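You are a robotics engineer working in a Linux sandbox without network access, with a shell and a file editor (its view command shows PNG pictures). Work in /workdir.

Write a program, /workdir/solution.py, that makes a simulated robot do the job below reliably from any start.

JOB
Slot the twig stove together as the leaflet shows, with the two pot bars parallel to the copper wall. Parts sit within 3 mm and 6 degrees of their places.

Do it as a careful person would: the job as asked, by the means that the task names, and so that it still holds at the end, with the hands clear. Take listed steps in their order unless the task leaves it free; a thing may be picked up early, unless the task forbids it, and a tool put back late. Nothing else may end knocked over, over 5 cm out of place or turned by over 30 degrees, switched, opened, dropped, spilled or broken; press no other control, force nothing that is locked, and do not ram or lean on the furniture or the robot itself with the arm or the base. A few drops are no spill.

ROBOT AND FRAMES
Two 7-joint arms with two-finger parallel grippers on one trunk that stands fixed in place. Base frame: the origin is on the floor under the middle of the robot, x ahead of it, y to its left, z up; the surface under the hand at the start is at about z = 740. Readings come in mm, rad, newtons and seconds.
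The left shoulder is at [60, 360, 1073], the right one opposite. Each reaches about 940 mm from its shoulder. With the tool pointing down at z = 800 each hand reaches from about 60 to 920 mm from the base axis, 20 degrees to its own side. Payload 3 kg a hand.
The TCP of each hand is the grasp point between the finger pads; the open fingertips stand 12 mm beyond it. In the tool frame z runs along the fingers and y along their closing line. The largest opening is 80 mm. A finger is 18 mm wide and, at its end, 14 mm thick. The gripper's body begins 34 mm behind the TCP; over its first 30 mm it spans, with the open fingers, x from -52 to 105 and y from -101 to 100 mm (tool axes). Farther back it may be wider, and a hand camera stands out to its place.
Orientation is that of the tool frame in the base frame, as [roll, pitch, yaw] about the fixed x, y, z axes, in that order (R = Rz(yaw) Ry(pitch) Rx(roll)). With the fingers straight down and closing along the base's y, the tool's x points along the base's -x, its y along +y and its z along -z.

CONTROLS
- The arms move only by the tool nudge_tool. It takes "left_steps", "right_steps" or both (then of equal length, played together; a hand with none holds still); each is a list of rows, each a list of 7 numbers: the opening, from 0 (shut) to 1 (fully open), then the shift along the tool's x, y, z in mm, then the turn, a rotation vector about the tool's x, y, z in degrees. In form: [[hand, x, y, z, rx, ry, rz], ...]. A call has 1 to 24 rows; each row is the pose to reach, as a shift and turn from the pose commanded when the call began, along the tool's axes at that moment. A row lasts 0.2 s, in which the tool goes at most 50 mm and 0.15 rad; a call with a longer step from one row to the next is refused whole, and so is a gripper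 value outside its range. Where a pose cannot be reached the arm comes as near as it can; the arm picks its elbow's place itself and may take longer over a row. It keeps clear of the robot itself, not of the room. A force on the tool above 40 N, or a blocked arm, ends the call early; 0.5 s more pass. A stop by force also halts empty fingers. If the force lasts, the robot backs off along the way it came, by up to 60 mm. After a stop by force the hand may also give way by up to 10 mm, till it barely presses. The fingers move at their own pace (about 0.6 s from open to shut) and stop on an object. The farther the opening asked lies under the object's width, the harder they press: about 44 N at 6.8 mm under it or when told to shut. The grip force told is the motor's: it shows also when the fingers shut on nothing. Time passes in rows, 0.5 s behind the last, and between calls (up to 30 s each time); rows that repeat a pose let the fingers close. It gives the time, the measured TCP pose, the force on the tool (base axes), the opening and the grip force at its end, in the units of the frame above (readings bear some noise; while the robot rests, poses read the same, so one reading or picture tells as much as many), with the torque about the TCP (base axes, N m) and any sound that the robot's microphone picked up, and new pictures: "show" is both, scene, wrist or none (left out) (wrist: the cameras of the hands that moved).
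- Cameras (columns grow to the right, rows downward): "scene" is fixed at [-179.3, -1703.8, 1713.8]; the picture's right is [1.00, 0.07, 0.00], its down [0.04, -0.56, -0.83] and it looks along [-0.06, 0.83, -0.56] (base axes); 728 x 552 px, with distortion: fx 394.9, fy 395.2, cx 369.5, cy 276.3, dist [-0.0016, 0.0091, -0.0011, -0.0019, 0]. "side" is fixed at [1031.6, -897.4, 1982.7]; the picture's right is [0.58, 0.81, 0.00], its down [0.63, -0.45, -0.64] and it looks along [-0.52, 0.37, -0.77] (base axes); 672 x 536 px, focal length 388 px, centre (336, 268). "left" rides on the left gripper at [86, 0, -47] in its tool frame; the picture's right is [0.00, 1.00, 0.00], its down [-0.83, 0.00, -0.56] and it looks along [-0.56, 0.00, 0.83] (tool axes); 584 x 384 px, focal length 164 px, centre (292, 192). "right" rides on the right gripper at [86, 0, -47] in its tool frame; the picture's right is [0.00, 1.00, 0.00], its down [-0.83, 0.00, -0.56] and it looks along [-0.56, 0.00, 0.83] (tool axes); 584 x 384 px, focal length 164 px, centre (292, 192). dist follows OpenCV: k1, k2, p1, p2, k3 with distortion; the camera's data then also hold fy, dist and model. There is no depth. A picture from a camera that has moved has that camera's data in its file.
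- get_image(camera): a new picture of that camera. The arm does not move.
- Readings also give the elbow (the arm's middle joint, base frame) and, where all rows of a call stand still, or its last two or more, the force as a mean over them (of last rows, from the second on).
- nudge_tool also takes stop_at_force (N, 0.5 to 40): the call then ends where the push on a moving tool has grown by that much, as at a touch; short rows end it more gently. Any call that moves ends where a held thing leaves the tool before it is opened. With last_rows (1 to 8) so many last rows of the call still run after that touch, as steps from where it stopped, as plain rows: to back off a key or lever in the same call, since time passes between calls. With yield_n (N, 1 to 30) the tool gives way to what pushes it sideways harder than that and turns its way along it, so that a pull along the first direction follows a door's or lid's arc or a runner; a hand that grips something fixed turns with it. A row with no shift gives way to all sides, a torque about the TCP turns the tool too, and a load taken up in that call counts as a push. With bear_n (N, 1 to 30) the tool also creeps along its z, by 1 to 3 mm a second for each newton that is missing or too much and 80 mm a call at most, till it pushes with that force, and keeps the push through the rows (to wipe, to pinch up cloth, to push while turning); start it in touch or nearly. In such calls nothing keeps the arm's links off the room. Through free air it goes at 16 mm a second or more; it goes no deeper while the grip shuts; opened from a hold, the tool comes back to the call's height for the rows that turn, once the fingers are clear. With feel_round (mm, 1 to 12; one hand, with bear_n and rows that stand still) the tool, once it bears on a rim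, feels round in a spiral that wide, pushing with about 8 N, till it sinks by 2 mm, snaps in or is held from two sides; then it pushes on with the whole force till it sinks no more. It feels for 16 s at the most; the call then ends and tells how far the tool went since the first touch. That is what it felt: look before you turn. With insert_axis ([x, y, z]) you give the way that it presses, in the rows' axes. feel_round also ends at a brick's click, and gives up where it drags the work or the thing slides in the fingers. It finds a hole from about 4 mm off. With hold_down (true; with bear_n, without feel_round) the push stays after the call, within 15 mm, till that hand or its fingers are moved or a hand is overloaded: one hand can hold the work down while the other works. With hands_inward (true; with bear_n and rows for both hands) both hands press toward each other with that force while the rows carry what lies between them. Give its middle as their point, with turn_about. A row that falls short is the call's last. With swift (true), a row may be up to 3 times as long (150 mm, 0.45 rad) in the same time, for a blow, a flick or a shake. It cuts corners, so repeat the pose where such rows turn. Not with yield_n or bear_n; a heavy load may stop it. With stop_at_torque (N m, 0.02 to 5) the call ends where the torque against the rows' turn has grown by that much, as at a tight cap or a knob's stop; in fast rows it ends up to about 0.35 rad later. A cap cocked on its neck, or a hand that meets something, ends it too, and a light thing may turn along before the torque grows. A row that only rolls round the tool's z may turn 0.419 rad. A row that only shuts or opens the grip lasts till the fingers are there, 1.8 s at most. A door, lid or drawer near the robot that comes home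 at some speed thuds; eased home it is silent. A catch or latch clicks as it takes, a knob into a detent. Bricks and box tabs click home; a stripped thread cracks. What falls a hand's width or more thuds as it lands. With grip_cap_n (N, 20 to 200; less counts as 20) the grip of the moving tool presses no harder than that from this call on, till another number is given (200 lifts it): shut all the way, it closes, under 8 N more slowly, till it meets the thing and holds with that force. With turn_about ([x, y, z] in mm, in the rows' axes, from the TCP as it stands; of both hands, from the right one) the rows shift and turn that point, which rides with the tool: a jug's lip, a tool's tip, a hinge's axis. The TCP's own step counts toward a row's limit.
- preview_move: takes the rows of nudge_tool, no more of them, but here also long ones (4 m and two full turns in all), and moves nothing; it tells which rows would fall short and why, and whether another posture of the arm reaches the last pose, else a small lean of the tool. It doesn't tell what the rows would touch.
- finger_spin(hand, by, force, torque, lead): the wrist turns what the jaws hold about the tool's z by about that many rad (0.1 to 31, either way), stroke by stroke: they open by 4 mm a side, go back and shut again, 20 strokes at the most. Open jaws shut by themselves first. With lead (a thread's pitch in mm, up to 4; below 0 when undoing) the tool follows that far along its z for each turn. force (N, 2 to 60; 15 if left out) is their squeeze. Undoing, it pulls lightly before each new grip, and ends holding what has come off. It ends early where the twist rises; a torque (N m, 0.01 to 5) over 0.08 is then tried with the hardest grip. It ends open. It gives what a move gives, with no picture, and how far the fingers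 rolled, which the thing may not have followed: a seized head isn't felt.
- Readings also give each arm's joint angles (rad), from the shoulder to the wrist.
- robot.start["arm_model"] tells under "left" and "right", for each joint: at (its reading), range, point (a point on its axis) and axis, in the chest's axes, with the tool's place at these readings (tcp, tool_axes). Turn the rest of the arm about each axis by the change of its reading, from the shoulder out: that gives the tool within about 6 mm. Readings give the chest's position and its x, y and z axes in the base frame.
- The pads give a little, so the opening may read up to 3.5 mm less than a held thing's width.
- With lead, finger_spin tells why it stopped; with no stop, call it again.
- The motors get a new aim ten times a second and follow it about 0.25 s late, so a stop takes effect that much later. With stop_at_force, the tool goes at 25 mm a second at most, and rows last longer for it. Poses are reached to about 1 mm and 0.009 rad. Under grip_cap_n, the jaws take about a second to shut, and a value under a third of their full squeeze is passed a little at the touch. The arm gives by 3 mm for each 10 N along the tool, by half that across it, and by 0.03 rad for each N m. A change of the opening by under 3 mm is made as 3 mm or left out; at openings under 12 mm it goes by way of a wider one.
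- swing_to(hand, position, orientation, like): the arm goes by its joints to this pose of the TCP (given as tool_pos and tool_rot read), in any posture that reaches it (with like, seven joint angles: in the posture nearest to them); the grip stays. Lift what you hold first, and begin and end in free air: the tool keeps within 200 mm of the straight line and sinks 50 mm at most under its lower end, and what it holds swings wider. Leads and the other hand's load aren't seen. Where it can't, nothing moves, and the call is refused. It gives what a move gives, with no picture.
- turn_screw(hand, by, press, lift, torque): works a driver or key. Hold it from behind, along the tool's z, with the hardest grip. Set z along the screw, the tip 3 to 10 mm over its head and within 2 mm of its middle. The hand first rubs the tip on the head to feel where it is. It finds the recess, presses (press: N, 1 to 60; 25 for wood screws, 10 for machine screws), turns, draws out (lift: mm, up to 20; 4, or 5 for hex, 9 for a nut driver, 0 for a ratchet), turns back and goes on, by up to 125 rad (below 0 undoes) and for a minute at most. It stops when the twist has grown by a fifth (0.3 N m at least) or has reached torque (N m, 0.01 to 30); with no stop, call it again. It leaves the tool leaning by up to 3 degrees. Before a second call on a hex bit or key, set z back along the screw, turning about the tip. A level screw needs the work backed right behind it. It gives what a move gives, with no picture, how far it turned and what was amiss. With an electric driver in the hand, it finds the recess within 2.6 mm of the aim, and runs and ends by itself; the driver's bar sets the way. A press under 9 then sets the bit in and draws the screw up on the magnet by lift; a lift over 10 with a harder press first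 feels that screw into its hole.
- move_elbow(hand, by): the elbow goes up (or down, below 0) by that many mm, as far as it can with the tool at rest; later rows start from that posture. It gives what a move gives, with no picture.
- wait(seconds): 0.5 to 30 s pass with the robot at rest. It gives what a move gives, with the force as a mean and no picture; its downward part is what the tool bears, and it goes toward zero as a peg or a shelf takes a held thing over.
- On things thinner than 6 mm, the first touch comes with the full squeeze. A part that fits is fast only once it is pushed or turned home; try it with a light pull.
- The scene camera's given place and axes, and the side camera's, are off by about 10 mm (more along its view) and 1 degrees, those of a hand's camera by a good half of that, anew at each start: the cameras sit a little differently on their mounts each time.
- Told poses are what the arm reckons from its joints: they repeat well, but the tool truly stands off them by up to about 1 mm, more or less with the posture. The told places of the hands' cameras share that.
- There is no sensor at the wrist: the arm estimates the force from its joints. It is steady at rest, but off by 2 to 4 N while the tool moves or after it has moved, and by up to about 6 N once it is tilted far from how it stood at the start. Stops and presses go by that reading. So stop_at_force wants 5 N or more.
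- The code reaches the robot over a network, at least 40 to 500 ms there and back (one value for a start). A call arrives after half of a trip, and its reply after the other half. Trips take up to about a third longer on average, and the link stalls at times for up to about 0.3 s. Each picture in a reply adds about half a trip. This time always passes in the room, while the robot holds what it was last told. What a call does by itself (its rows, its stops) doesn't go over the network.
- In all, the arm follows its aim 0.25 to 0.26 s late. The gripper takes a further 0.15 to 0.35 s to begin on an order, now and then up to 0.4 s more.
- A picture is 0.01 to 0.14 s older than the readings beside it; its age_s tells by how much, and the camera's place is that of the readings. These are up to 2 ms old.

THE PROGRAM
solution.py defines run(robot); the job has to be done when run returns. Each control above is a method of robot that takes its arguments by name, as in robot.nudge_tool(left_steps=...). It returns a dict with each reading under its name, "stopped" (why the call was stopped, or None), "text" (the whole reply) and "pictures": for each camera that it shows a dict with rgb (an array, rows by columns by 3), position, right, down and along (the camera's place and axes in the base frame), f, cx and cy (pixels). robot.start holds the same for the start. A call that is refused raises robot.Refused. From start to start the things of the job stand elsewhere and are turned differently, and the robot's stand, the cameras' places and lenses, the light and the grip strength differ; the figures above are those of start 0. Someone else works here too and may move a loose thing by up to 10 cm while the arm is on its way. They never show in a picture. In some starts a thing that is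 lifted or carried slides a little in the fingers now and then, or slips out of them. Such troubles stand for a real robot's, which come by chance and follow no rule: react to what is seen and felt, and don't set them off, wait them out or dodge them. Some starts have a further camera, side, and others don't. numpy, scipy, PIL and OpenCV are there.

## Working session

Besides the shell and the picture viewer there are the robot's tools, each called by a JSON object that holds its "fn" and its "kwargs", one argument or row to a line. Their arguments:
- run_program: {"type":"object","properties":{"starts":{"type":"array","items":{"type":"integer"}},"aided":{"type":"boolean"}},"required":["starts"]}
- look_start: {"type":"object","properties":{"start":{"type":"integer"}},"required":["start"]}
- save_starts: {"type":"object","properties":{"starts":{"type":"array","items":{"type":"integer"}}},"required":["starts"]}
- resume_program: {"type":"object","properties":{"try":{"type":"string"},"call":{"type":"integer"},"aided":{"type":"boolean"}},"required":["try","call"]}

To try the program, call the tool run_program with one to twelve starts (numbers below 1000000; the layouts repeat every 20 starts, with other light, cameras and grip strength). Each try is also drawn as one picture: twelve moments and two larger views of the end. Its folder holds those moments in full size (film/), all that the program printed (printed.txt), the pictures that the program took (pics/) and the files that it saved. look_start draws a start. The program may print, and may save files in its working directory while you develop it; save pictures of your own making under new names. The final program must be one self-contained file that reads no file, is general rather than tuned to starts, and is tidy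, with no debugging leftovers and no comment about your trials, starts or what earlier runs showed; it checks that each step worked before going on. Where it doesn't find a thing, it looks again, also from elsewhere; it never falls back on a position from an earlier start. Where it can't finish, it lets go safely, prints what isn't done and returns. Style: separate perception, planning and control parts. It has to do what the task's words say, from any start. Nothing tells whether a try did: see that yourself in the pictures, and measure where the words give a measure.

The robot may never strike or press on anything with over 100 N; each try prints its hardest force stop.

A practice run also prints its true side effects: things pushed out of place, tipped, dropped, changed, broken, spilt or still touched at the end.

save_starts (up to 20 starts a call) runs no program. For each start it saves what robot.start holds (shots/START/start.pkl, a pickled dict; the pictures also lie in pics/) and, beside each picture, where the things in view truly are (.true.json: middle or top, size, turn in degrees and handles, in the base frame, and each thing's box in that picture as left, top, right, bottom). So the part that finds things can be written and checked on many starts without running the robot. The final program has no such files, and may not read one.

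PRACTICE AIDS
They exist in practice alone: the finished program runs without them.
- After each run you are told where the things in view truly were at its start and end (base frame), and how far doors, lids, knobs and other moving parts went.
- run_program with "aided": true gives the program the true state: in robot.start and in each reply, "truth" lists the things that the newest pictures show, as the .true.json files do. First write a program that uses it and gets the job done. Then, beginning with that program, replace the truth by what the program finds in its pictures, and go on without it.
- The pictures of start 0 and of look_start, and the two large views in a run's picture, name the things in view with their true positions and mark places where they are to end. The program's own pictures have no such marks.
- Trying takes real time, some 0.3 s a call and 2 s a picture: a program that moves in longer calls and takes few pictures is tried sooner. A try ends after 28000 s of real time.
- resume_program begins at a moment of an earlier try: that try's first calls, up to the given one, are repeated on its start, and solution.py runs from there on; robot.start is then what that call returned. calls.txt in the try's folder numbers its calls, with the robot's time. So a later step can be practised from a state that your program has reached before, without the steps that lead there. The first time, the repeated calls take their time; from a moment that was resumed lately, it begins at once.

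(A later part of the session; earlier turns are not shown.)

```bash
cd /workdir; cat src/30_vision.py src/60_control.py
```

```text
# =============================================================================
# Perception: fitting shapes to the edges in pictures
# =============================================================================

# How far a pose may be off, along and about its own axes.
CERTAIN = (1e-3,) * 6
AS_TOLD = (0.7, 0.7, 0.7, 0.12, 0.12, 0.12)
AS_MOUNTED = (6, 6, 6, 0.7, 0.7, 0.7)
LYING_FLAT = (3, 3, 0.2, 0.1, 0.1, 2)
IN_A_SLOT = (0.8, 0.8, 1, 1.5, 1.5, 1)
ANYHOW = (3, 3, 3, 5, 5, 5)

COARSE_TO_FINE = (6, 4, 2.5, 1.5)    # px, how far from the model an edge is sought
FROM_AFAR, FINE, CLOSE = (8, 6) + COARSE_TO_FINE, (3, 2, 1.5), (2, 2, 1.5)
DIRECTIONS = 8


def sample(image, pixels):
    return cv2.remap(image, np.float32(pixels), None, cv2.INTER_CUBIC)


class Body:
    """Something with a pose that pictures may correct."""

    def __init__(self, place, doubt, shape=None):
        self.prior = self.pose = place
        self.doubt = np.array(doubt, float)
        self.shape = shape
        self.in_view = 0.0    # points of its outline that the last pictures should show; far ones count less
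        self.support = 0.0    # the share of them that they do show

    @property
    def solid(self):
        return self.shape.solid.at(self.pose)


class Trace(NamedTuple):
    """A shape's edge points as a view should show them."""
    points: np.ndarray
    pixels: np.ndarray
    normals: np.ndarray
    depths: np.ndarray
    outline: np.ndarray    # whether the point stands against something other than the shape itself

    def only(self, chosen):
        return Trace(*(values[chosen] for values in self))

    def crowding(self):
        """How far a parallel edge is where the picture blurs the two into one.  The outline wins."""
        a, b = cKDTree(self.pixels).query_pairs(7, output_type="ndarray").T
        a, b = np.r_[a, b], np.r_[b, a]
        alignment = np.sum(self.normals[a] * self.normals[b], axis=1, keepdims=True)
        across = (self.normals[a] + alignment * self.normals[b]) / 2
        apart = abs(np.sum((self.pixels[a] - self.pixels[b]) * across, axis=1))
        apart *= (apart < 3) & (abs(alignment[:, 0]) > 0.97)
        result = np.zeros(len(self.pixels))
        np.maximum.at(result, a, apart * np.where(self.outline[a], 0.3, np.where(self.outline[b], 10, 1)))
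        return result


class View:
    """A hand camera's picture, with the pose that it was taken from."""

    def __init__(self, picture, tool, opening, mount, hands):
        self.tool, self.mount, self.hands = Body(tool, AS_TOLD, finger_pads(opening)), mount, hands.grown(2.5)
        self.focal = picture["f"]
        self.centre = np.array([picture["cx"], picture["cy"]]) - 0.5
        self.image = cv2.GaussianBlur(np.float32(picture["rgb"]), (0, 0), 0.6)
        self.size = np.array(self.image.shape[1::-1])
        self.slopes = [cv2.Sobel(self.image, -1, *order, scale=1 / 8) for order in ((1, 0), (0, 1))]
        self.faintest = max(1.5, 3 * np.median(np.linalg.norm(self.slopes[0], axis=2)))
        self.unexplained = np.ones(self.image.shape[:2], np.float32)
        self.edge_maps = {}

    @property
    def camera(self):
        return self.tool.pose @ self.mount.pose

    def as_told(self, place):
        """A pose in the room, as this camera's arm would reckon it."""
        return self.tool.prior @ inverse(self.tool.pose) @ place

    def project(self, points):
        local = apply(inverse(self.camera), points)
        depths = np.maximum(local[..., 2], 1e-3)
        return local[..., :2] * (self.focal / depths)[..., None] + self.centre, depths

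    def shows(self, points, solids):
        pixels, depths = self.project(points)
        shown = (depths > 25) & np.all((pixels > 5) & (pixels < self.size - 6), axis=1)
        shown[shown] = ~solids.hide(self.camera[:3, 3], points[shown])
        return shown

    def trace(self, shape, place, scenery, stride=1):
        solid, eye = shape.solid.at(place), self.camera[:3, 3]
        in_the_way = scenery if shape is self.tool.shape else scenery + solid + self.hands
        shown = stride * np.flatnonzero(self.shows(apply(place, shape.points[::stride]), in_the_way))
        points, tangents = apply(place, shape.points[shown]), shape.tangents[shown] @ place[:3, :3].T
        pixels, depths = self.project(points)
        ways = self.project(points + tangents)[0] - pixels
        lengths = np.linalg.norm(ways, axis=1) + 1e-9
        aside = np.cross(points - eye, tangents)
        aside *= 0.5 / (np.linalg.norm(aside, axis=1, keepdims=True) + 1e-9)
        backed = [solid.hide(eye, eye + 5 * (points + s * aside - eye), 0.1) for s in SIGNS]
        trace = Trace(shape.points[shown], pixels, ways[:, ::-1] * (1, -1) / lengths[:, None], depths,
                      ~np.all(backed, axis=0))
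        return trace.only(lengths * depths > 0.25 * self.focal)

    def discount(self, known):
        """Marks the edges of the known things, which are no evidence of anything else."""
        trace = self.trace(known, pose(), Boxes())
        halves = 5 * trace.normals[:, ::-1] * (1, -1) * (self.focal / trace.depths)[:, None]
        strokes = np.int32(16 * np.stack([trace.pixels - halves, trace.pixels + halves], axis=1))
        self.unexplained = cv2.polylines(np.ones_like(self.unexplained), list(strokes), False, 0, 2, shift=4)
        self.edge_maps = {}

    def keep_edges(self, mask):
        self.slopes, self.edge_maps = [slope * mask[..., None] for slope in self.slopes], {}

    def wipe_grain(self):
        """Takes out the edges that are as faint as the wood's grain."""
        contrast = np.linalg.norm(np.hypot(*self.slopes), axis=2) / (np.linalg.norm(self.image, axis=2) + 10)
        self.keep_edges(cv2.dilate(np.uint8(contrast > 0.04), None))

    def wipe_beyond(self, place):
        """Takes out the edges that are seen beyond the pose's y axis, on the side of its x."""
        normal = np.cross(place[:3, 3] - self.camera[:3, 3], place[:3, 1]) @ self.camera[:3, :3]
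        pixels = np.indices(self.size).T - self.centre
        self.keep_edges(pixels @ normal[:2] + self.focal * normal[2] < 0)

    def seek_edges(self, trace, radius):
        """The offset and strength of the best edge along each normal; strength 0 where there is none."""
        if not len(trace.pixels):
            return np.zeros((2, 0))
        steps = np.arange(-radius - 0.5, radius + 0.6, 0.5)
        grid = trace.pixels[:, None] + steps[:, None] * trace.normals[:, None]
        dx, dy = (sample(slope, grid) for slope in self.slopes)
        nx, ny = np.float32(trace.normals.T[:, :, None, None])
        across, along = np.linalg.norm(dx * nx + dy * ny, axis=2), np.linalg.norm(dy * nx - dx * ny, axis=2)
        before, here, after = across[:, :-2], across[:, 1:-1], across[:, 2:]
        peaks = (here >= before) & (here > after) & (here > np.maximum(self.faintest, 1.5 * along[:, 1:-1]))
        merit = peaks * np.sqrt(here) * np.exp(-(steps[1:-1] / radius) ** 2)
        best = np.arange(len(merit)), merit.argmax(1)
        bend = np.minimum(before[best] - 2 * here[best] + after[best], -1e-6)
        return steps[best[1] + 1] + 0.25 * (before[best] - after[best]) / bend, here[best] * peaks[best]

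    def edge_map(self, slack):
        """For each direction and pixel, how much more than by chance an edge lies within the slack."""
        if slack not in self.edge_maps:
            channel = np.hypot(*self.slopes).argmax(2)[..., None]
            dx, dy = (np.take_along_axis(slope, channel, 2)[..., 0] / self.faintest for slope in self.slopes)
            edges = cv2.Canny(np.int16(100 * dx), np.int16(100 * dy), 100, 200, L2gradient=True) * self.unexplained > 0
            maps = []
            for angle in np.arange(DIRECTIONS) * np.pi / DIRECTIONS:
                facing = abs(dx * np.cos(angle) + dy * np.sin(angle)) > 0.92 * np.hypot(dx, dy)
                away = cv2.distanceTransform(np.uint8(~(edges & facing)), cv2.DIST_L2, 3)
                near = np.exp(-np.minimum(away / slack, 5) ** 2)
                maps.append(near - cv2.blur(near, (8 * slack + 9,) * 2) / 2)
            self.edge_maps[slack] = np.pad(np.array(maps)[:, 1:-1, 1:-1], ((0, 0), (1, 1), (1, 1)))
        return self.edge_maps[slack]

    def rate_shifts(self, shape, place, scenery, shifts, step):
        """How well the shape's outline meets the picture's edges at each shift: a sum and its count."""
        trace = self.trace(shape, place, scenery, len(shape.points) // 300 + 1)
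        trace = trace.only(trace.outline | (step < 2))
        if not len(trace.points):
            return 0, 0
        slack = int(np.clip(np.ceil(0.7 * step * self.focal / trace.depths.mean()), 1, 8))
        facing = np.rint(np.arctan2(*trace.normals.T[::-1]) / np.pi * DIRECTIONS).astype(int) % DIRECTIONS
        x, y, z = (np.float32(apply(inverse(self.camera) @ place, trace.points).T[:, None])
                   + np.float32((shifts @ self.camera[:3, :3]).T[..., None]))
        zoom = np.float32(self.focal) / np.maximum(z, 1)
        columns, rows = (np.clip(values * zoom + float(middle + 0.5), 0, int(size - 1)).astype(int)
                         for values, middle, size in zip((x, y), self.centre, self.size))
        return self.edge_map(slack)[facing, rows, columns].sum(1), len(facing)


class Match:
    """A body's edge points, each paired with the edge that a view shows near it."""

    def __init__(self, view, body, scenery, radius):
        self.view, self.body, self.radius = view, body, radius
        trace = view.trace(body.shape, body.pose, scenery)
        offsets, strengths = view.seek_edges(trace, radius)
        found = (strengths > 0) & (trace.outline | (radius <= FINE[0]))
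        columns, rows = np.rint(trace.pixels).astype(int).T
        see_through = body.shape.pierced * (unit(view.camera[:3, 3] - body.pose[:3, 3]) @ body.pose[:3, 1]) ** 2
        telling = (np.maximum(trace.outline, see_through) * view.unexplained[rows, columns]
                   * np.minimum(1, view.focal / trace.depths))
        self.in_view, self.confirmed = telling.sum(), telling @ (found & (abs(offsets) < 1))
        self.trace = trace.only(found)
        self.targets = self.trace.pixels + offsets[found, None] * self.trace.normals
        self.variances = (0.2 + (view.faintest / strengths[found]) ** 2 + trace.crowding()[found] ** 2
                          + (0.4 * view.focal / self.trace.depths) ** 2)

    def linearised(self):
        """Residuals, their weights, and their slopes by the poses of body, tool and mount."""
        view, camera, normals = self.view, self.view.camera, self.trace.normals
        points = apply(self.body.pose, self.trace.points)
        pixels, depths = view.project(points)
        residuals = np.sum((pixels - self.targets) * normals, axis=1)
        pulls = np.c_[view.focal * normals, np.sum((view.centre - pixels) * normals, axis=1)]
        pulls = pulls / depths[:, None] @ camera[:3, :3].T
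        slopes = [sign * part @ frame[:3, :3]
                  for sign, frame in ((1, self.body.pose), (-1, view.tool.pose), (-1, camera))
                  for part in (pulls, np.radians(np.cross(points - frame[:3, 3], pulls)))]
        weights = 1 / (self.variances + (3 * residuals / self.radius) ** 2)
        return residuals, weights, np.hstack(slopes)


def adjust(views, bodies, scenery, radii, cameras=True):
    """Corrects the bodies and the cameras' poses, each within its doubt, till the edges agree."""
    unknowns = list(dict.fromkeys(bodies + [body for view in views if cameras for body in (view.tool, view.mount)]))
    columns = {body: np.arange(6) + 6 * k for k, body in enumerate(unknowns)}
    stiffness = np.concatenate([body.doubt for body in unknowns]) ** -2.0
    for radius in radii:
        matches = [Match(view, view.tool, Boxes(), min(radius, 2.5)) for view in views if cameras]
        for body in bodies:
            others = sum((other.solid for other in bodies if other is not body), scenery)
            matches += [Match(view, body, others, radius) for view in views]
        for _ in range(3):
            normal = np.diag(stiffness)
            pull = stiffness * np.concatenate([as_six(inverse(body.prior) @ body.pose) for body in unknowns])
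            for match in matches:
                residuals, weights, slopes = match.linearised()
                own = np.concatenate([columns[body] for body in (match.body, match.view.tool, match.view.mount)
                                      if body in columns])
                slopes = slopes[:, :len(own)]
                np.add.at(normal, np.ix_(own, own), slopes.T * weights @ slopes)
                np.add.at(pull, own, slopes.T @ (weights * residuals))
            for body, step in zip(unknowns, np.linalg.solve(normal, -pull).reshape(-1, 6)):
                body.pose = body.pose @ as_pose(step)
    for body in bodies:
        body.in_view = sum(match.in_view for match in matches if match.body is body)
        body.support = sum(match.confirmed for match in matches if match.body is body) / (body.in_view + 6)


def fit(views, shape, place, doubt, scenery, radii=COARSE_TO_FINE):
    body = Body(place, doubt, shape)
    adjust(views, [body], scenery, radii, cameras=False)
    return body


def scan(views, shape, places, scenery, shifts, step):
    """Each of the poses at the shift that suits it best, with its merit."""
    for place in places:
        sums, counts = zip(*(view.rate_shifts(shape, place, scenery, shifts, step) for view in views))
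        if sum(counts):
            merits = sum(sums) / (sum(counts) + 30)
            yield merits.max(), shifted(place, shifts[merits.argmax()])


def slid_to_fit(views, shape, place, scenery, reach, turning):
    """The pose, slid and turned on the level within these bounds to where it suits the pictures best."""
    turned = [leaning(place, Z * yaw) for yaw in range(-turning, turning + 1, 2)]
    return next(iter(best_first(scan(views, shape, turned, scenery, lattice(reach, 1.5), 1.5))), place)


def best_first(rated):
    return [item for _, item in sorted(rated, key=lambda pair: -pair[0])]


def lattice(half, step, u=X, v=Y, levels=(0,)):
    """Points that cover a rectangle of the given half sides, at each of some levels over its plane."""
    counts = np.ceil(np.broadcast_to(half, 2) / step - 0.5)
    ticks = [step * np.arange(-count, count + 1) for count in counts]
    return np.array(list(itertools.product(*ticks, levels))) @ np.array([u, v, np.cross(u, v)])


# =============================================================================
# Control
# =============================================================================

ROWS_PER_CALL = 23


class Setback(Exception):
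    """A step did not go as planned; it may be tried again."""


class Arms:
    """Moves the arms along poses in the base frame, and keeps the last readings."""

    def __init__(self, robot):
        self.robot = robot
        self.readings = robot.start
        self.openings = dict.fromkeys(SIDES, FULL_OPENING)
        self.pressing = {}    # the commanded pose of a hand that something holds back

    def tool(self, side):
        rotation = Rotation.from_euler("xyz", self.readings[f"{side}_tool_rot"]).as_matrix()
        return compose(self.readings[f"{side}_tool_pos"], rotation)

    def width(self, side):
        return self.readings[f"{side}_width"]

    def holds(self, side, width):
        return self.openings[side] < width and max(0.6, width - 3.5) < self.width(side) < width + 2.5

    def solid(self, side):
        return Posture(side, self.tool(side)).solid(self.width(side))

    def picture(self, side):
        return self.robot.get_image(camera=side)["pictures"][side]

    def call(self, control, **arguments):
        try:
            self.readings = control(**arguments)
        except self.robot.Refused as refusal:
            raise Setback(f"a move was refused ({refusal})") from refusal

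    def send(self, paths, **options):
        """One call with a row for each pose.  Tells whether it ended at the touch that was asked for."""
        steps = {}
        for side, path in paths.items():
            origin = inverse(self.pressing.pop(side, self.tool(side)))
            steps[f"{side}_steps"] = [[self.openings[side] / FULL_OPENING, *as_six(origin @ tool).tolist()]
                                      for tool in path]
        self.call(self.robot.nudge_tool, **steps, **options)
        stopped = self.readings["stopped"]
        if stopped and "as was asked" not in stopped:
            raise Setback(stopped)
        return bool(stopped)

    def follow(self, paths):
        """Moves one hand, or both together, through free air."""
        rows = max(map(len, paths.values()))
        for first in range(0, rows, ROWS_PER_CALL):
            numbers = [*range(first, min(rows, first + ROWS_PER_CALL))]
            numbers += numbers[-1:]
            piece = {side: [path[min(k, len(path) - 1)] for k in numbers] for side, path in paths.items()}
            self.send(piece)
            for side, path in piece.items():
                if np.any(np.greater(distance(self.tool(side), path[-1]), (9, 1.5))):
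                    raise Setback(f"the {side} arm fell short of its aim")

    def step_to(self, side, goal):
        self.follow({side: leg(side, self.tool(side), goal, 15)})

    def feel_to(self, side, goal, force):
        """Moves slowly and stops at a touch.  Tells whether there was one."""
        way = unit((goal - self.tool(side))[:3, 3])
        touched = self.send({side: leg(side, self.tool(side), goal, 10)}, stop_at_force=force)
        if not touched and (goal - self.tool(side))[:3, 3] @ way > 1.8:
            self.pressing[side] = goal
        return touched

    def wipe_to(self, side, goal, force):
        """Moves along while pressing down, and lifts off at the end."""
        self.send({side: leg(side, self.tool(side), goal, 5)}, bear_n=force)
        self.send({side: [shifted(self.tool(side), Z * 25)] * 2})

    def set_opening(self, side, opening):
        self.openings[side] = float(opening)
        self.send({side: [self.tool(side)] * 3})

    def raise_elbow(self, side):
        """Brings an elbow that has drifted sideways back up, so that the arm keeps to its own room."""
        for _ in range(3):
            if np.linalg.norm(self.readings[f"{side}_elbow"] - Posture(side, self.tool(side)).elbow) > 45:
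                self.call(self.robot.move_elbow, hand=side, by=80)
```

```bash
cd /workdir; cat src/70_job.py; cat dev/t_survey.py; cat dev/lib.py | head -80
```

```text
# =============================================================================
# The job
# =============================================================================

SPARE_TRIES = 12                       # for each of the leaflet's steps
TOUCH, PUSH, SNAG = 7.0, 13.0, 20.0    # newtons


class Job:
    def __init__(self, robot):
        self.arms = Arms(robot)
        self.scene = Scene()
        self.planner = Planner(self.scene)
        self.steps = leaflet_steps()
        self.seats = [seat for step in self.steps for seat in step]
        self.carried = None    # the transfer whose part is in the fingers
        self.in_hand = None    # that part's pose in the tool's frame
        self.astray = None     # a part that has to be seen again before the work goes on

    # ---- moving

    def load_of(self, side):
        return self.carried if self.carried and self.carried.side == side else None

    def move(self, side, path):
        if not self.load_of(side):
            self.arms.raise_elbow(side)
        self.arms.follow({side: path})

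    def path_to(self, side, goal):
        return self.planner.route(side, self.arms.tool(side), goal, self.load_of(side))

    def withdraw(self, side, back=0):
        self.move(side, self.path_to(side, self.planner.rest_pose(side, back)))

    def travel(self, side, goal):
        """Takes a hand, with what it carries, to a pose; the other arm makes way if it has to."""
        path, other = self.path_to(side, goal), OTHER[side]
        for back in (0, 120):
            if not passes(side, path, self.arms.solid(other)):
                self.withdraw(other, back)
        if not passes(side, path, self.arms.solid(other)):
            raise Setback("the arms are in each other's way")
        self.move(side, path)

    def post_lookout(self, transfer):
        """Puts the free hand where its camera will see the part over its seat from the side."""
        other = OTHER[transfer.side]
        if not transfer.relay:
            lookout = self.planner.lookout(transfer, self.arms.tool(other), self.arms.solid(transfer.side))
            if lookout is not None:
                self.travel(other, lookout)

    # ---- looking

    def take_views(self, sides=SIDES):
        hands = sum((hand_solid(self.arms.width(side)).at(self.arms.tool(side)) for side in SIDES), Boxes())
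        return [View(self.arms.picture(side), self.arms.tool(side), self.arms.width(side), self.scene.mounts[side],
                     hands) for side in sides]

    def look(self, side):
        """A view from this hand and one from the other, their poses corrected by the board and the stove."""
        if self.carried:
            self.carried.part.pose = self.arms.tool(self.carried.side) @ self.in_hand
        views = self.take_views((side, OTHER[side]))
        if not self.scene.take_bearings(views):
            self.scene.find_stove(self.look_round(self.scene.pan))
            raise Setback("the stove is not seen where it was")
        return views

    def look_round(self, place):
        """Views of a place on the board from several sides."""
        spot = self.scene.on_board(place)[:3, 3]
        side = min((side for side in SIDES if not self.load_of(side)),
                   key=lambda side: np.linalg.norm(SHOULDERS[side] - spot))
        self.withdraw(OTHER[side])
        views = []
        for stop in self.planner.round_tour(side, spot):
            self.travel(side, stop)
            views += self.take_views([side])
        self.scene.take_bearings(views)
        return views

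    def survey(self):
        for lap in range(4):
            self.scene.mounts = Scene().mounts
            views = self.take_views()
            for view in views:
                spot_mount(view)
            self.scene.board = spot_board(views)
            for goals in zip(*(self.planner.survey_poses(side, lap) for side in SIDES)):
                self.arms.follow({side: leg(side, self.arms.tool(side), goal, FREE_PACE)
                                  for side, goal in zip(SIDES, goals)})
                views += self.take_views()
            if self.scene.board is not None and self.scene.survey(views):
                return
        raise Setback("the kit was not found")

    def seek(self, part, seats):
        """Looks for a part, first round where it was and then all over the board."""
        views = self.look_round(part.pose)
        if not self.scene.find(views, part, seats, search_area(self.scene.board, part.pose)):
            for s in SIGNS:
                views += self.look_round(self.scene.board @ pose(s * 200 * Y))
            if not self.scene.find(views, part, seats, search_area(self.scene.board)):
                raise Setback(f"a {part.shape.name} is nowhere to be seen")

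    # ---- gripping

    def reach(self, side, tool, opening, back=Z):
        self.arms.openings[side] = opening
        self.arms.step_to(side, shifted(tool, back * (LOOK_HEIGHT - 5)))
        if self.arms.feel_to(side, tool, TOUCH + 2) and distance(self.arms.tool(side), tool)[0] > 2.5:
            raise Setback("the fingers met something on their way down")

    def shut(self, side, grip):
        self.arms.set_opening(side, 0)
        if not self.arms.holds(side, grip.width):
            raise Setback("the fingers missed their grip")

    def tip_up(self, transfer, view):
        side, tipping, tool = transfer.side, transfer.tipping, view.as_told(transfer.grasp)
        self.reach(side, view.as_told(tipping.behind), TIPPING_OPENING)
        if not self.arms.feel_to(side, view.as_told(tipping.beyond), TOUCH):
            raise Setback("the fallen wall did not come up against the holder")
        path = arc(view.as_told(transfer.source), self.arms.tool(side), shifted(tool, Z * 5), tipping.pad)
        if self.arms.send({side: path + [tool]}, stop_at_force=SNAG + TOUCH):
            raise Setback("the fallen wall is caught")

    def drag(self, part, side, tool, shift):
        """Presses the shut fingers on a fallen part and slides it along."""
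        self.travel(side, shifted(tool, Z * LOOK_HEIGHT))
        views = self.look(side)
        if self.scene.confirm(views, part):
            self.arms.set_opening(side, 0)
            self.arms.feel_to(side, shifted(views[0].as_told(tool), -Z * 3), TOUCH)
            self.arms.wipe_to(side, shifted(self.arms.tool(side), shift), TOUCH)
            self.let_go(side)

    def grasp(self, transfer, view, back=Z):
        """Grips a part where the hand's view has just shown it."""
        side, part = transfer.side, transfer.part
        if transfer.tipping:
            self.tip_up(transfer, view)
        else:
            source = part.shape.nearest_alike(part.pose, transfer.source)
            if distance(source, transfer.source)[1] > 30:
                self.astray = None
                raise Setback(f"the {part.shape.name} lies another way round")
            transfer.source = source
            opening = transfer.grip.opening(PICK_PLAY + np.linalg.norm(transfer.lean))
            self.reach(side, view.as_told(transfer.grasp), opening, back)
        self.shut(side, transfer.grip)
        along_pads = as_six(inverse(self.arms.tool(side)) @ view.as_told(transfer.grasp)) * (1, 0, 1, 0, 1, 0)
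        self.carried, self.in_hand, self.astray = transfer, as_pose(along_pads) @ inverse(transfer.grip.pose), None

    def let_go(self, side, back=Z):
        """Opens the fingers a little, draws them back, and opens them wide."""
        if self.load_of(side):
            self.astray, self.carried = self.carried.part, None
            self.astray.pose = self.arms.tool(side) @ self.in_hand
        if self.arms.openings[side] == 0:
            self.arms.set_opening(side, min(FULL_OPENING, max(13, self.arms.width(side) + 2 * RELEASE_PLAY)))
        self.arms.step_to(side, drawn_in(side, shifted(self.arms.tool(side), back * LOOK_HEIGHT)))
        self.arms.openings[side] = FULL_OPENING
        self.arms.step_to(side, drawn_in(side, shifted(self.arms.tool(side), back * 20)))

    def free_empty_hands(self):
        for side in SIDES:
            holding = self.load_of(side) and self.arms.holds(side, self.carried.grip.width)
            if self.arms.openings[side] < FULL_OPENING and not holding:
                self.let_go(side)

    # ---- one part

    def pick_up(self, transfer):
        side, part = transfer.side, transfer.part
        self.travel(side, self.planner.viewpoint(transfer))
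        self.post_lookout(transfer)
        views = self.look(side)
        self.astray = part
        if not self.scene.confirm(views, part, STILL_THERE.get(part.shape, MISSING)):
            raise Setback(f"the {part.shape.name} is not seen where it was")
        self.grasp(transfer, views[0])
        if self.arms.feel_to(side, shifted(self.arms.tool(side), Z * 18), SNAG):
            self.let_go(side)
            raise Setback(f"the {part.shape.name} is caught")

    def hand_over(self, transfer):
        giver, relay = transfer.side, transfer.relay
        back = -relay.grasp[:3, 2]
        self.withdraw(relay.side)
        self.travel(giver, relay.source @ transfer.grip.pose)
        self.move(relay.side, self.path_to(relay.side, shifted(relay.grasp, back * MEETING_APPROACH)))
        self.arms.step_to(relay.side, shifted(relay.grasp, back * LOOK_HEIGHT))
        self.grasp(relay, self.measure(transfer, True)[1], back)
        self.let_go(giver, -self.arms.tool(giver)[:3, 2])
        self.arms.step_to(giver, self.arms.tool(giver) @ pose(-Z * MEETING_APPROACH / 2))

    def measure(self, transfer, knocked):
        """Finds out how the part sits in the fingers.  Gives the views that showed it."""
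        if not self.arms.holds(transfer.side, transfer.grip.width):
            raise Setback(f"the {transfer.part.shape.name} slipped out")
        views = self.look(transfer.side)
        tool = views[0].tool.pose
        transfer.part.pose = tool @ self.in_hand
        self.scene.measure_held(views, transfer.part, tool, knocked)
        self.in_hand = inverse(tool) @ transfer.part.pose
        return views

    def aim(self, transfer, knocked):
        """The tool's pose at which the held part, as it is seen now, would be seated."""
        view = self.measure(transfer, knocked)[0]
        return view.as_told(self.scene.pan @ transfer.target @ inverse(self.in_hand))

    def line_up(self, transfer, knocked):
        """Brings the held part over its seat's mouth, measuring again after a large correction."""
        side = transfer.side
        for height in (16, 12, 8):
            seated = self.aim(transfer, knocked)
            goal = shifted(seated, Z * (transfer.seat.depth + height))
            miss = np.hypot(*((goal - self.arms.tool(side)) @ self.in_hand[:, 3])[:2])
            if miss > 12:
                self.travel(side, goal)
            else:
                self.arms.feel_to(side, goal, TOUCH)
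            if miss < 2:
                break
        return seated

    def put_in(self, transfer):
        """Lowers the held part into its seat; where it catches, lifts it and tries a little to one side."""
        side, seat = transfer.side, transfer.seat
        self.travel(side, self.planner.hover_pose(transfer))
        for attempt, aside in enumerate((0, 0, 2, -2)):
            seated = self.line_up(transfer, bool(attempt or transfer.tipping))
            seated = shifted(seated, aside * square_to(seated[:3, 0], Z))
            self.arms.feel_to(side, shifted(seated, Z * (seat.depth + 3)), TOUCH)
            for force in (TOUCH, PUSH):
                self.arms.feel_to(side, shifted(seated, -Z * force / 2), force)
                short = self.arms.tool(side)[2, 3] - seated[2, 3]
                if short > seat.depth - 1.5 or short < 1.5:
                    break
            if short < seat.guided or self.arms.tool(side)[2, 3] - self.aim(transfer, True)[2, 3] < seat.guided:
                return
            lift = max(8, seat.depth + HOVER_HEIGHT - short)
            self.arms.feel_to(side, shifted(self.arms.tool(side), Z * lift), SNAG)
        self.put_back(transfer)
        raise Setback(f"the {transfer.part.shape.name} does not go in")

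    def put_back(self, transfer):
        """Sets the held part down where it came from."""
        if transfer.part.shape.solid.at(transfer.source).gap(self.planner.obstacles(transfer.part)) > 10:
            raise Setback(f"the {transfer.part.shape.name} has no place to go back to")
        tool = transfer.grasp @ inverse(self.in_hand @ transfer.grip.pose)
        self.travel(transfer.side, shifted(tool, Z * 25))
        self.arms.feel_to(transfer.side, shifted(tool, -Z * 3), TOUCH)
        self.let_go(transfer.side)

    def check(self, transfer, earlier):
        """Makes sure that the part sits in its seat, and that those in the earlier seats still do."""
        part = transfer.part
        part.pose = self.scene.pan @ transfer.target
        views = self.look(transfer.side)
        if not self.scene.confirm_seated(views, part, transfer.seat):
            raise Setback(f"the {part.shape.name} is not seen in its place")
        self.astray = self.scene.dislodged(views, earlier)

    # ---- the whole stove

    def draw_stove_nearer(self):
        """Slides the pan toward the robot if the hands could not reach its far side."""
        shift = self.planner.shortfall(self.scene.open_among(self.seats))
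        for side, grip, tool in self.planner.stove_grips(shift)[:1] if shift.any() else ():
            on_pan = inverse(self.scene.pan) @ tool
            self.travel(side, shifted(tool, Z * LOOK_HEIGHT))
            self.reach(side, self.look(side)[0].as_told(self.scene.pan @ on_pan), grip.opening(RELEASE_PLAY))
            self.shut(side, grip)
            gripped = self.arms.tool(side)
            self.arms.feel_to(side, shifted(gripped, shift), SNAG)
            self.scene.pan = self.scene.on_board(self.arms.tool(side) @ inverse(gripped) @ self.scene.pan)
            self.let_go(side)
            self.look(side)

    def make_room(self, seat):
        """Slides a fallen part to where it can be taken, or else gives a transfer that clears the way to it."""
        part = self.astray = self.scene.parts_for(seat)[0]
        if drag := next(self.planner.drags(seat, part), None):
            self.drag(part, *drag)
        elif parking := self.planner.parking(part):
            return parking
        raise Setback(f"no hand could take the {part.shape.name} as it lay")

    def advance(self, step):
        """Fills one more seat of a step, going on from wherever a setback has left things."""
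        seats = self.scene.open_among(step)
        self.free_empty_hands()
        if self.astray:
            self.seek(self.astray, seats)
            found, self.astray = self.astray, None
            if self.scene.count_if_seated(found, seats):
                return
        if self.carried:
            self.post_lookout(self.carried)
        else:
            if seats == step and step[0].shape is POST:
                self.draw_stove_nearer()
            self.pick_up(self.planner.next_transfer(seats) or self.make_room(seats[0]))
        if self.carried.relay:
            self.hand_over(self.carried)
            self.post_lookout(self.carried)
        transfer = self.carried
        self.put_in(transfer)
        self.let_go(transfer.side)
        if transfer.seat in seats:
            self.check(transfer, [seat for seat in step if seat not in seats])

    def carry_out(self, step):
        for _ in range(len(step) + SPARE_TRIES):
            try:
                self.advance(step)
            except Setback as setback:
                print(f"Setback: {setback}")
            if not self.scene.open_among(step):
                return
        raise Setback(f"a {step[0].shape.name} could not be put in")

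    def assemble(self):
        self.survey()
        for step in self.steps:
            self.carry_out(step)
        self.scene.dislodged(self.look_round(self.scene.pan), self.seats)

    def clear_hands(self):
        with suppress(Setback):
            self.free_empty_hands()
            if self.carried:
                self.put_back(self.carried)
        for side in SIDES if self.scene.pan is not None else ():
            with suppress(Setback):
                if self.load_of(side):
                    self.arms.feel_to(side, shifted(self.arms.tool(side), -Z * 220), TOUCH)
                    self.let_go(side)
                self.withdraw(side)


def run(robot):
    job = Job(robot)
    try:
        job.assemble()
    except Setback as setback:
        print(f"Giving up: {setback}")
    job.clear_hands()
    missing = [seat.shape.name for seat in job.scene.open_among(job.seats)]
    print(f"Not done; not in place: {', '.join(missing)}" if missing else "The stove is assembled.")
import sys; sys.path.insert(0,'/workdir/dev')
from show import *
from multiprocessing import Pool
def one(d):
    s=Scene(); views=list(viewsof(L(d+'/v001.pkl'),s.mounts).values()); t=time.process_time()
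    for v in views: spot_mount(v)
    m0=[m.pose for m in s.mounts.values()]
    s.board=spot_board(views); b0=s.board
    for n in range(2,6): views+=viewsof(L(d+f'/v{n:03d}.pkl'),s.mounts).values()
    ok=s.survey(views); t=time.process_time()-t
    if ok: pickle.dump({k:m.pose for k,m in s.mounts.items()},open(d+'/mounts.pkl','wb'))
    sup=[np.mean([(lambda m:m.confirmed/m.in_view)(Match(v,v.tool,Boxes(),1.5)) for v in views[k::2]]) for k in (0,1)]
    return f"{d[14:]} {ok} t{t:.0f} spot {np.array([distance(a,m.pose)[0] for a,m in zip(m0,s.mounts.values())])} b0 {np.array(distance(b0,s.board))} board {as_six(s.board)[[0,1,5]]} pan {as_six(s.pan)[[0,1,5]] if ok else ''} pads {np.array(sup)} tools {max(distance(v.tool.pose,v.tool.prior)[0] for v in views):.1f}"
if __name__=='__main__':
    for l in Pool(2).imap(one,sorted(d for p in sys.argv[1:] for d in glob.glob('/workdir/runs/'+p))): print(l,flush=True)
import glob,pickle,time,json,sys,os
for _f in sorted(glob.glob('/workdir/src/[1-8]*.py')): exec(compile(open(_f).read(),_f,'exec'))
np.set_printoptions(precision=2,suppress=True,linewidth=200)
from vis import grid
NAMES={'black fire basket':BASKET,'grooved corner post':POST,'vented stove wall':VENTED_WALL,'copper feed wall':COPPER_WALL,'black top frame':FRAME,'pot bar':BAR,'square ash pan':PAN,'twig stove board':BOARD}
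def L(f): return pickle.load(open(f,'rb'))
def toolof(r,s): return compose(r[s+'_tool_pos'],Rotation.from_euler('xyz',r[s+'_tool_rot']).as_matrix())
def viewsof(r,mounts):
    hands=sum((hand_solid(r[s+'_width']).at(toolof(r,s)) for s in SHOULDERS),Boxes())
    return {s:View(r['pictures'][s],toolof(r,s),r[s+'_width'],mounts[s],hands) for s in SHOULDERS if s in r['pictures']}
def truthof(k):
    T={}
    for f in glob.glob(f'/workdir/shots/{k}/pics/*.true.json'):
        t=json.load(open(f)); t=t if isinstance(t,list) else t['things']
        for x in t: T[x['name'],tuple(x['centre'])]=x
    return list(T.values())
def draw(view,bodies,scenery=Boxes(),box=None,sc=2,size=(300,220)):
    sol=sum((b.solid for b in bodies),scenery)
    if box is None: box=(0,0,584,384)
    elif len(box)==3:
        c=np.clip(view.project(np.array(box))[0]-np.array(size)/2,0,np.array([584,384])-size).astype(int); box=(*c,*(c+size))
    im=cv2.resize((255*(np.clip(view.image[box[1]:box[3],box[0]:box[2],::-1],0,255)/255)**.65).astype('u1'),None,fx=sc,fy=sc,interpolation=cv2.INTER_CUBIC)
    for b in bodies:
        t=view.trace(b.shape,b.pose,sol)
        o,s=view.seek_edges(t,1.5)
        for u,ok,ol in zip(t.pixels,(s>0)&(abs(o)<1),t.outline):
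            x,y=np.round((u-box[:2]+.5)*sc-.5).astype(int)
            cv2.circle(im,(int(x),int(y)),1,((0,255,0) if ok else (0,0,255)) if ol else ((255,200,0) if ok else (255,0,255)),-1)
    return im
```

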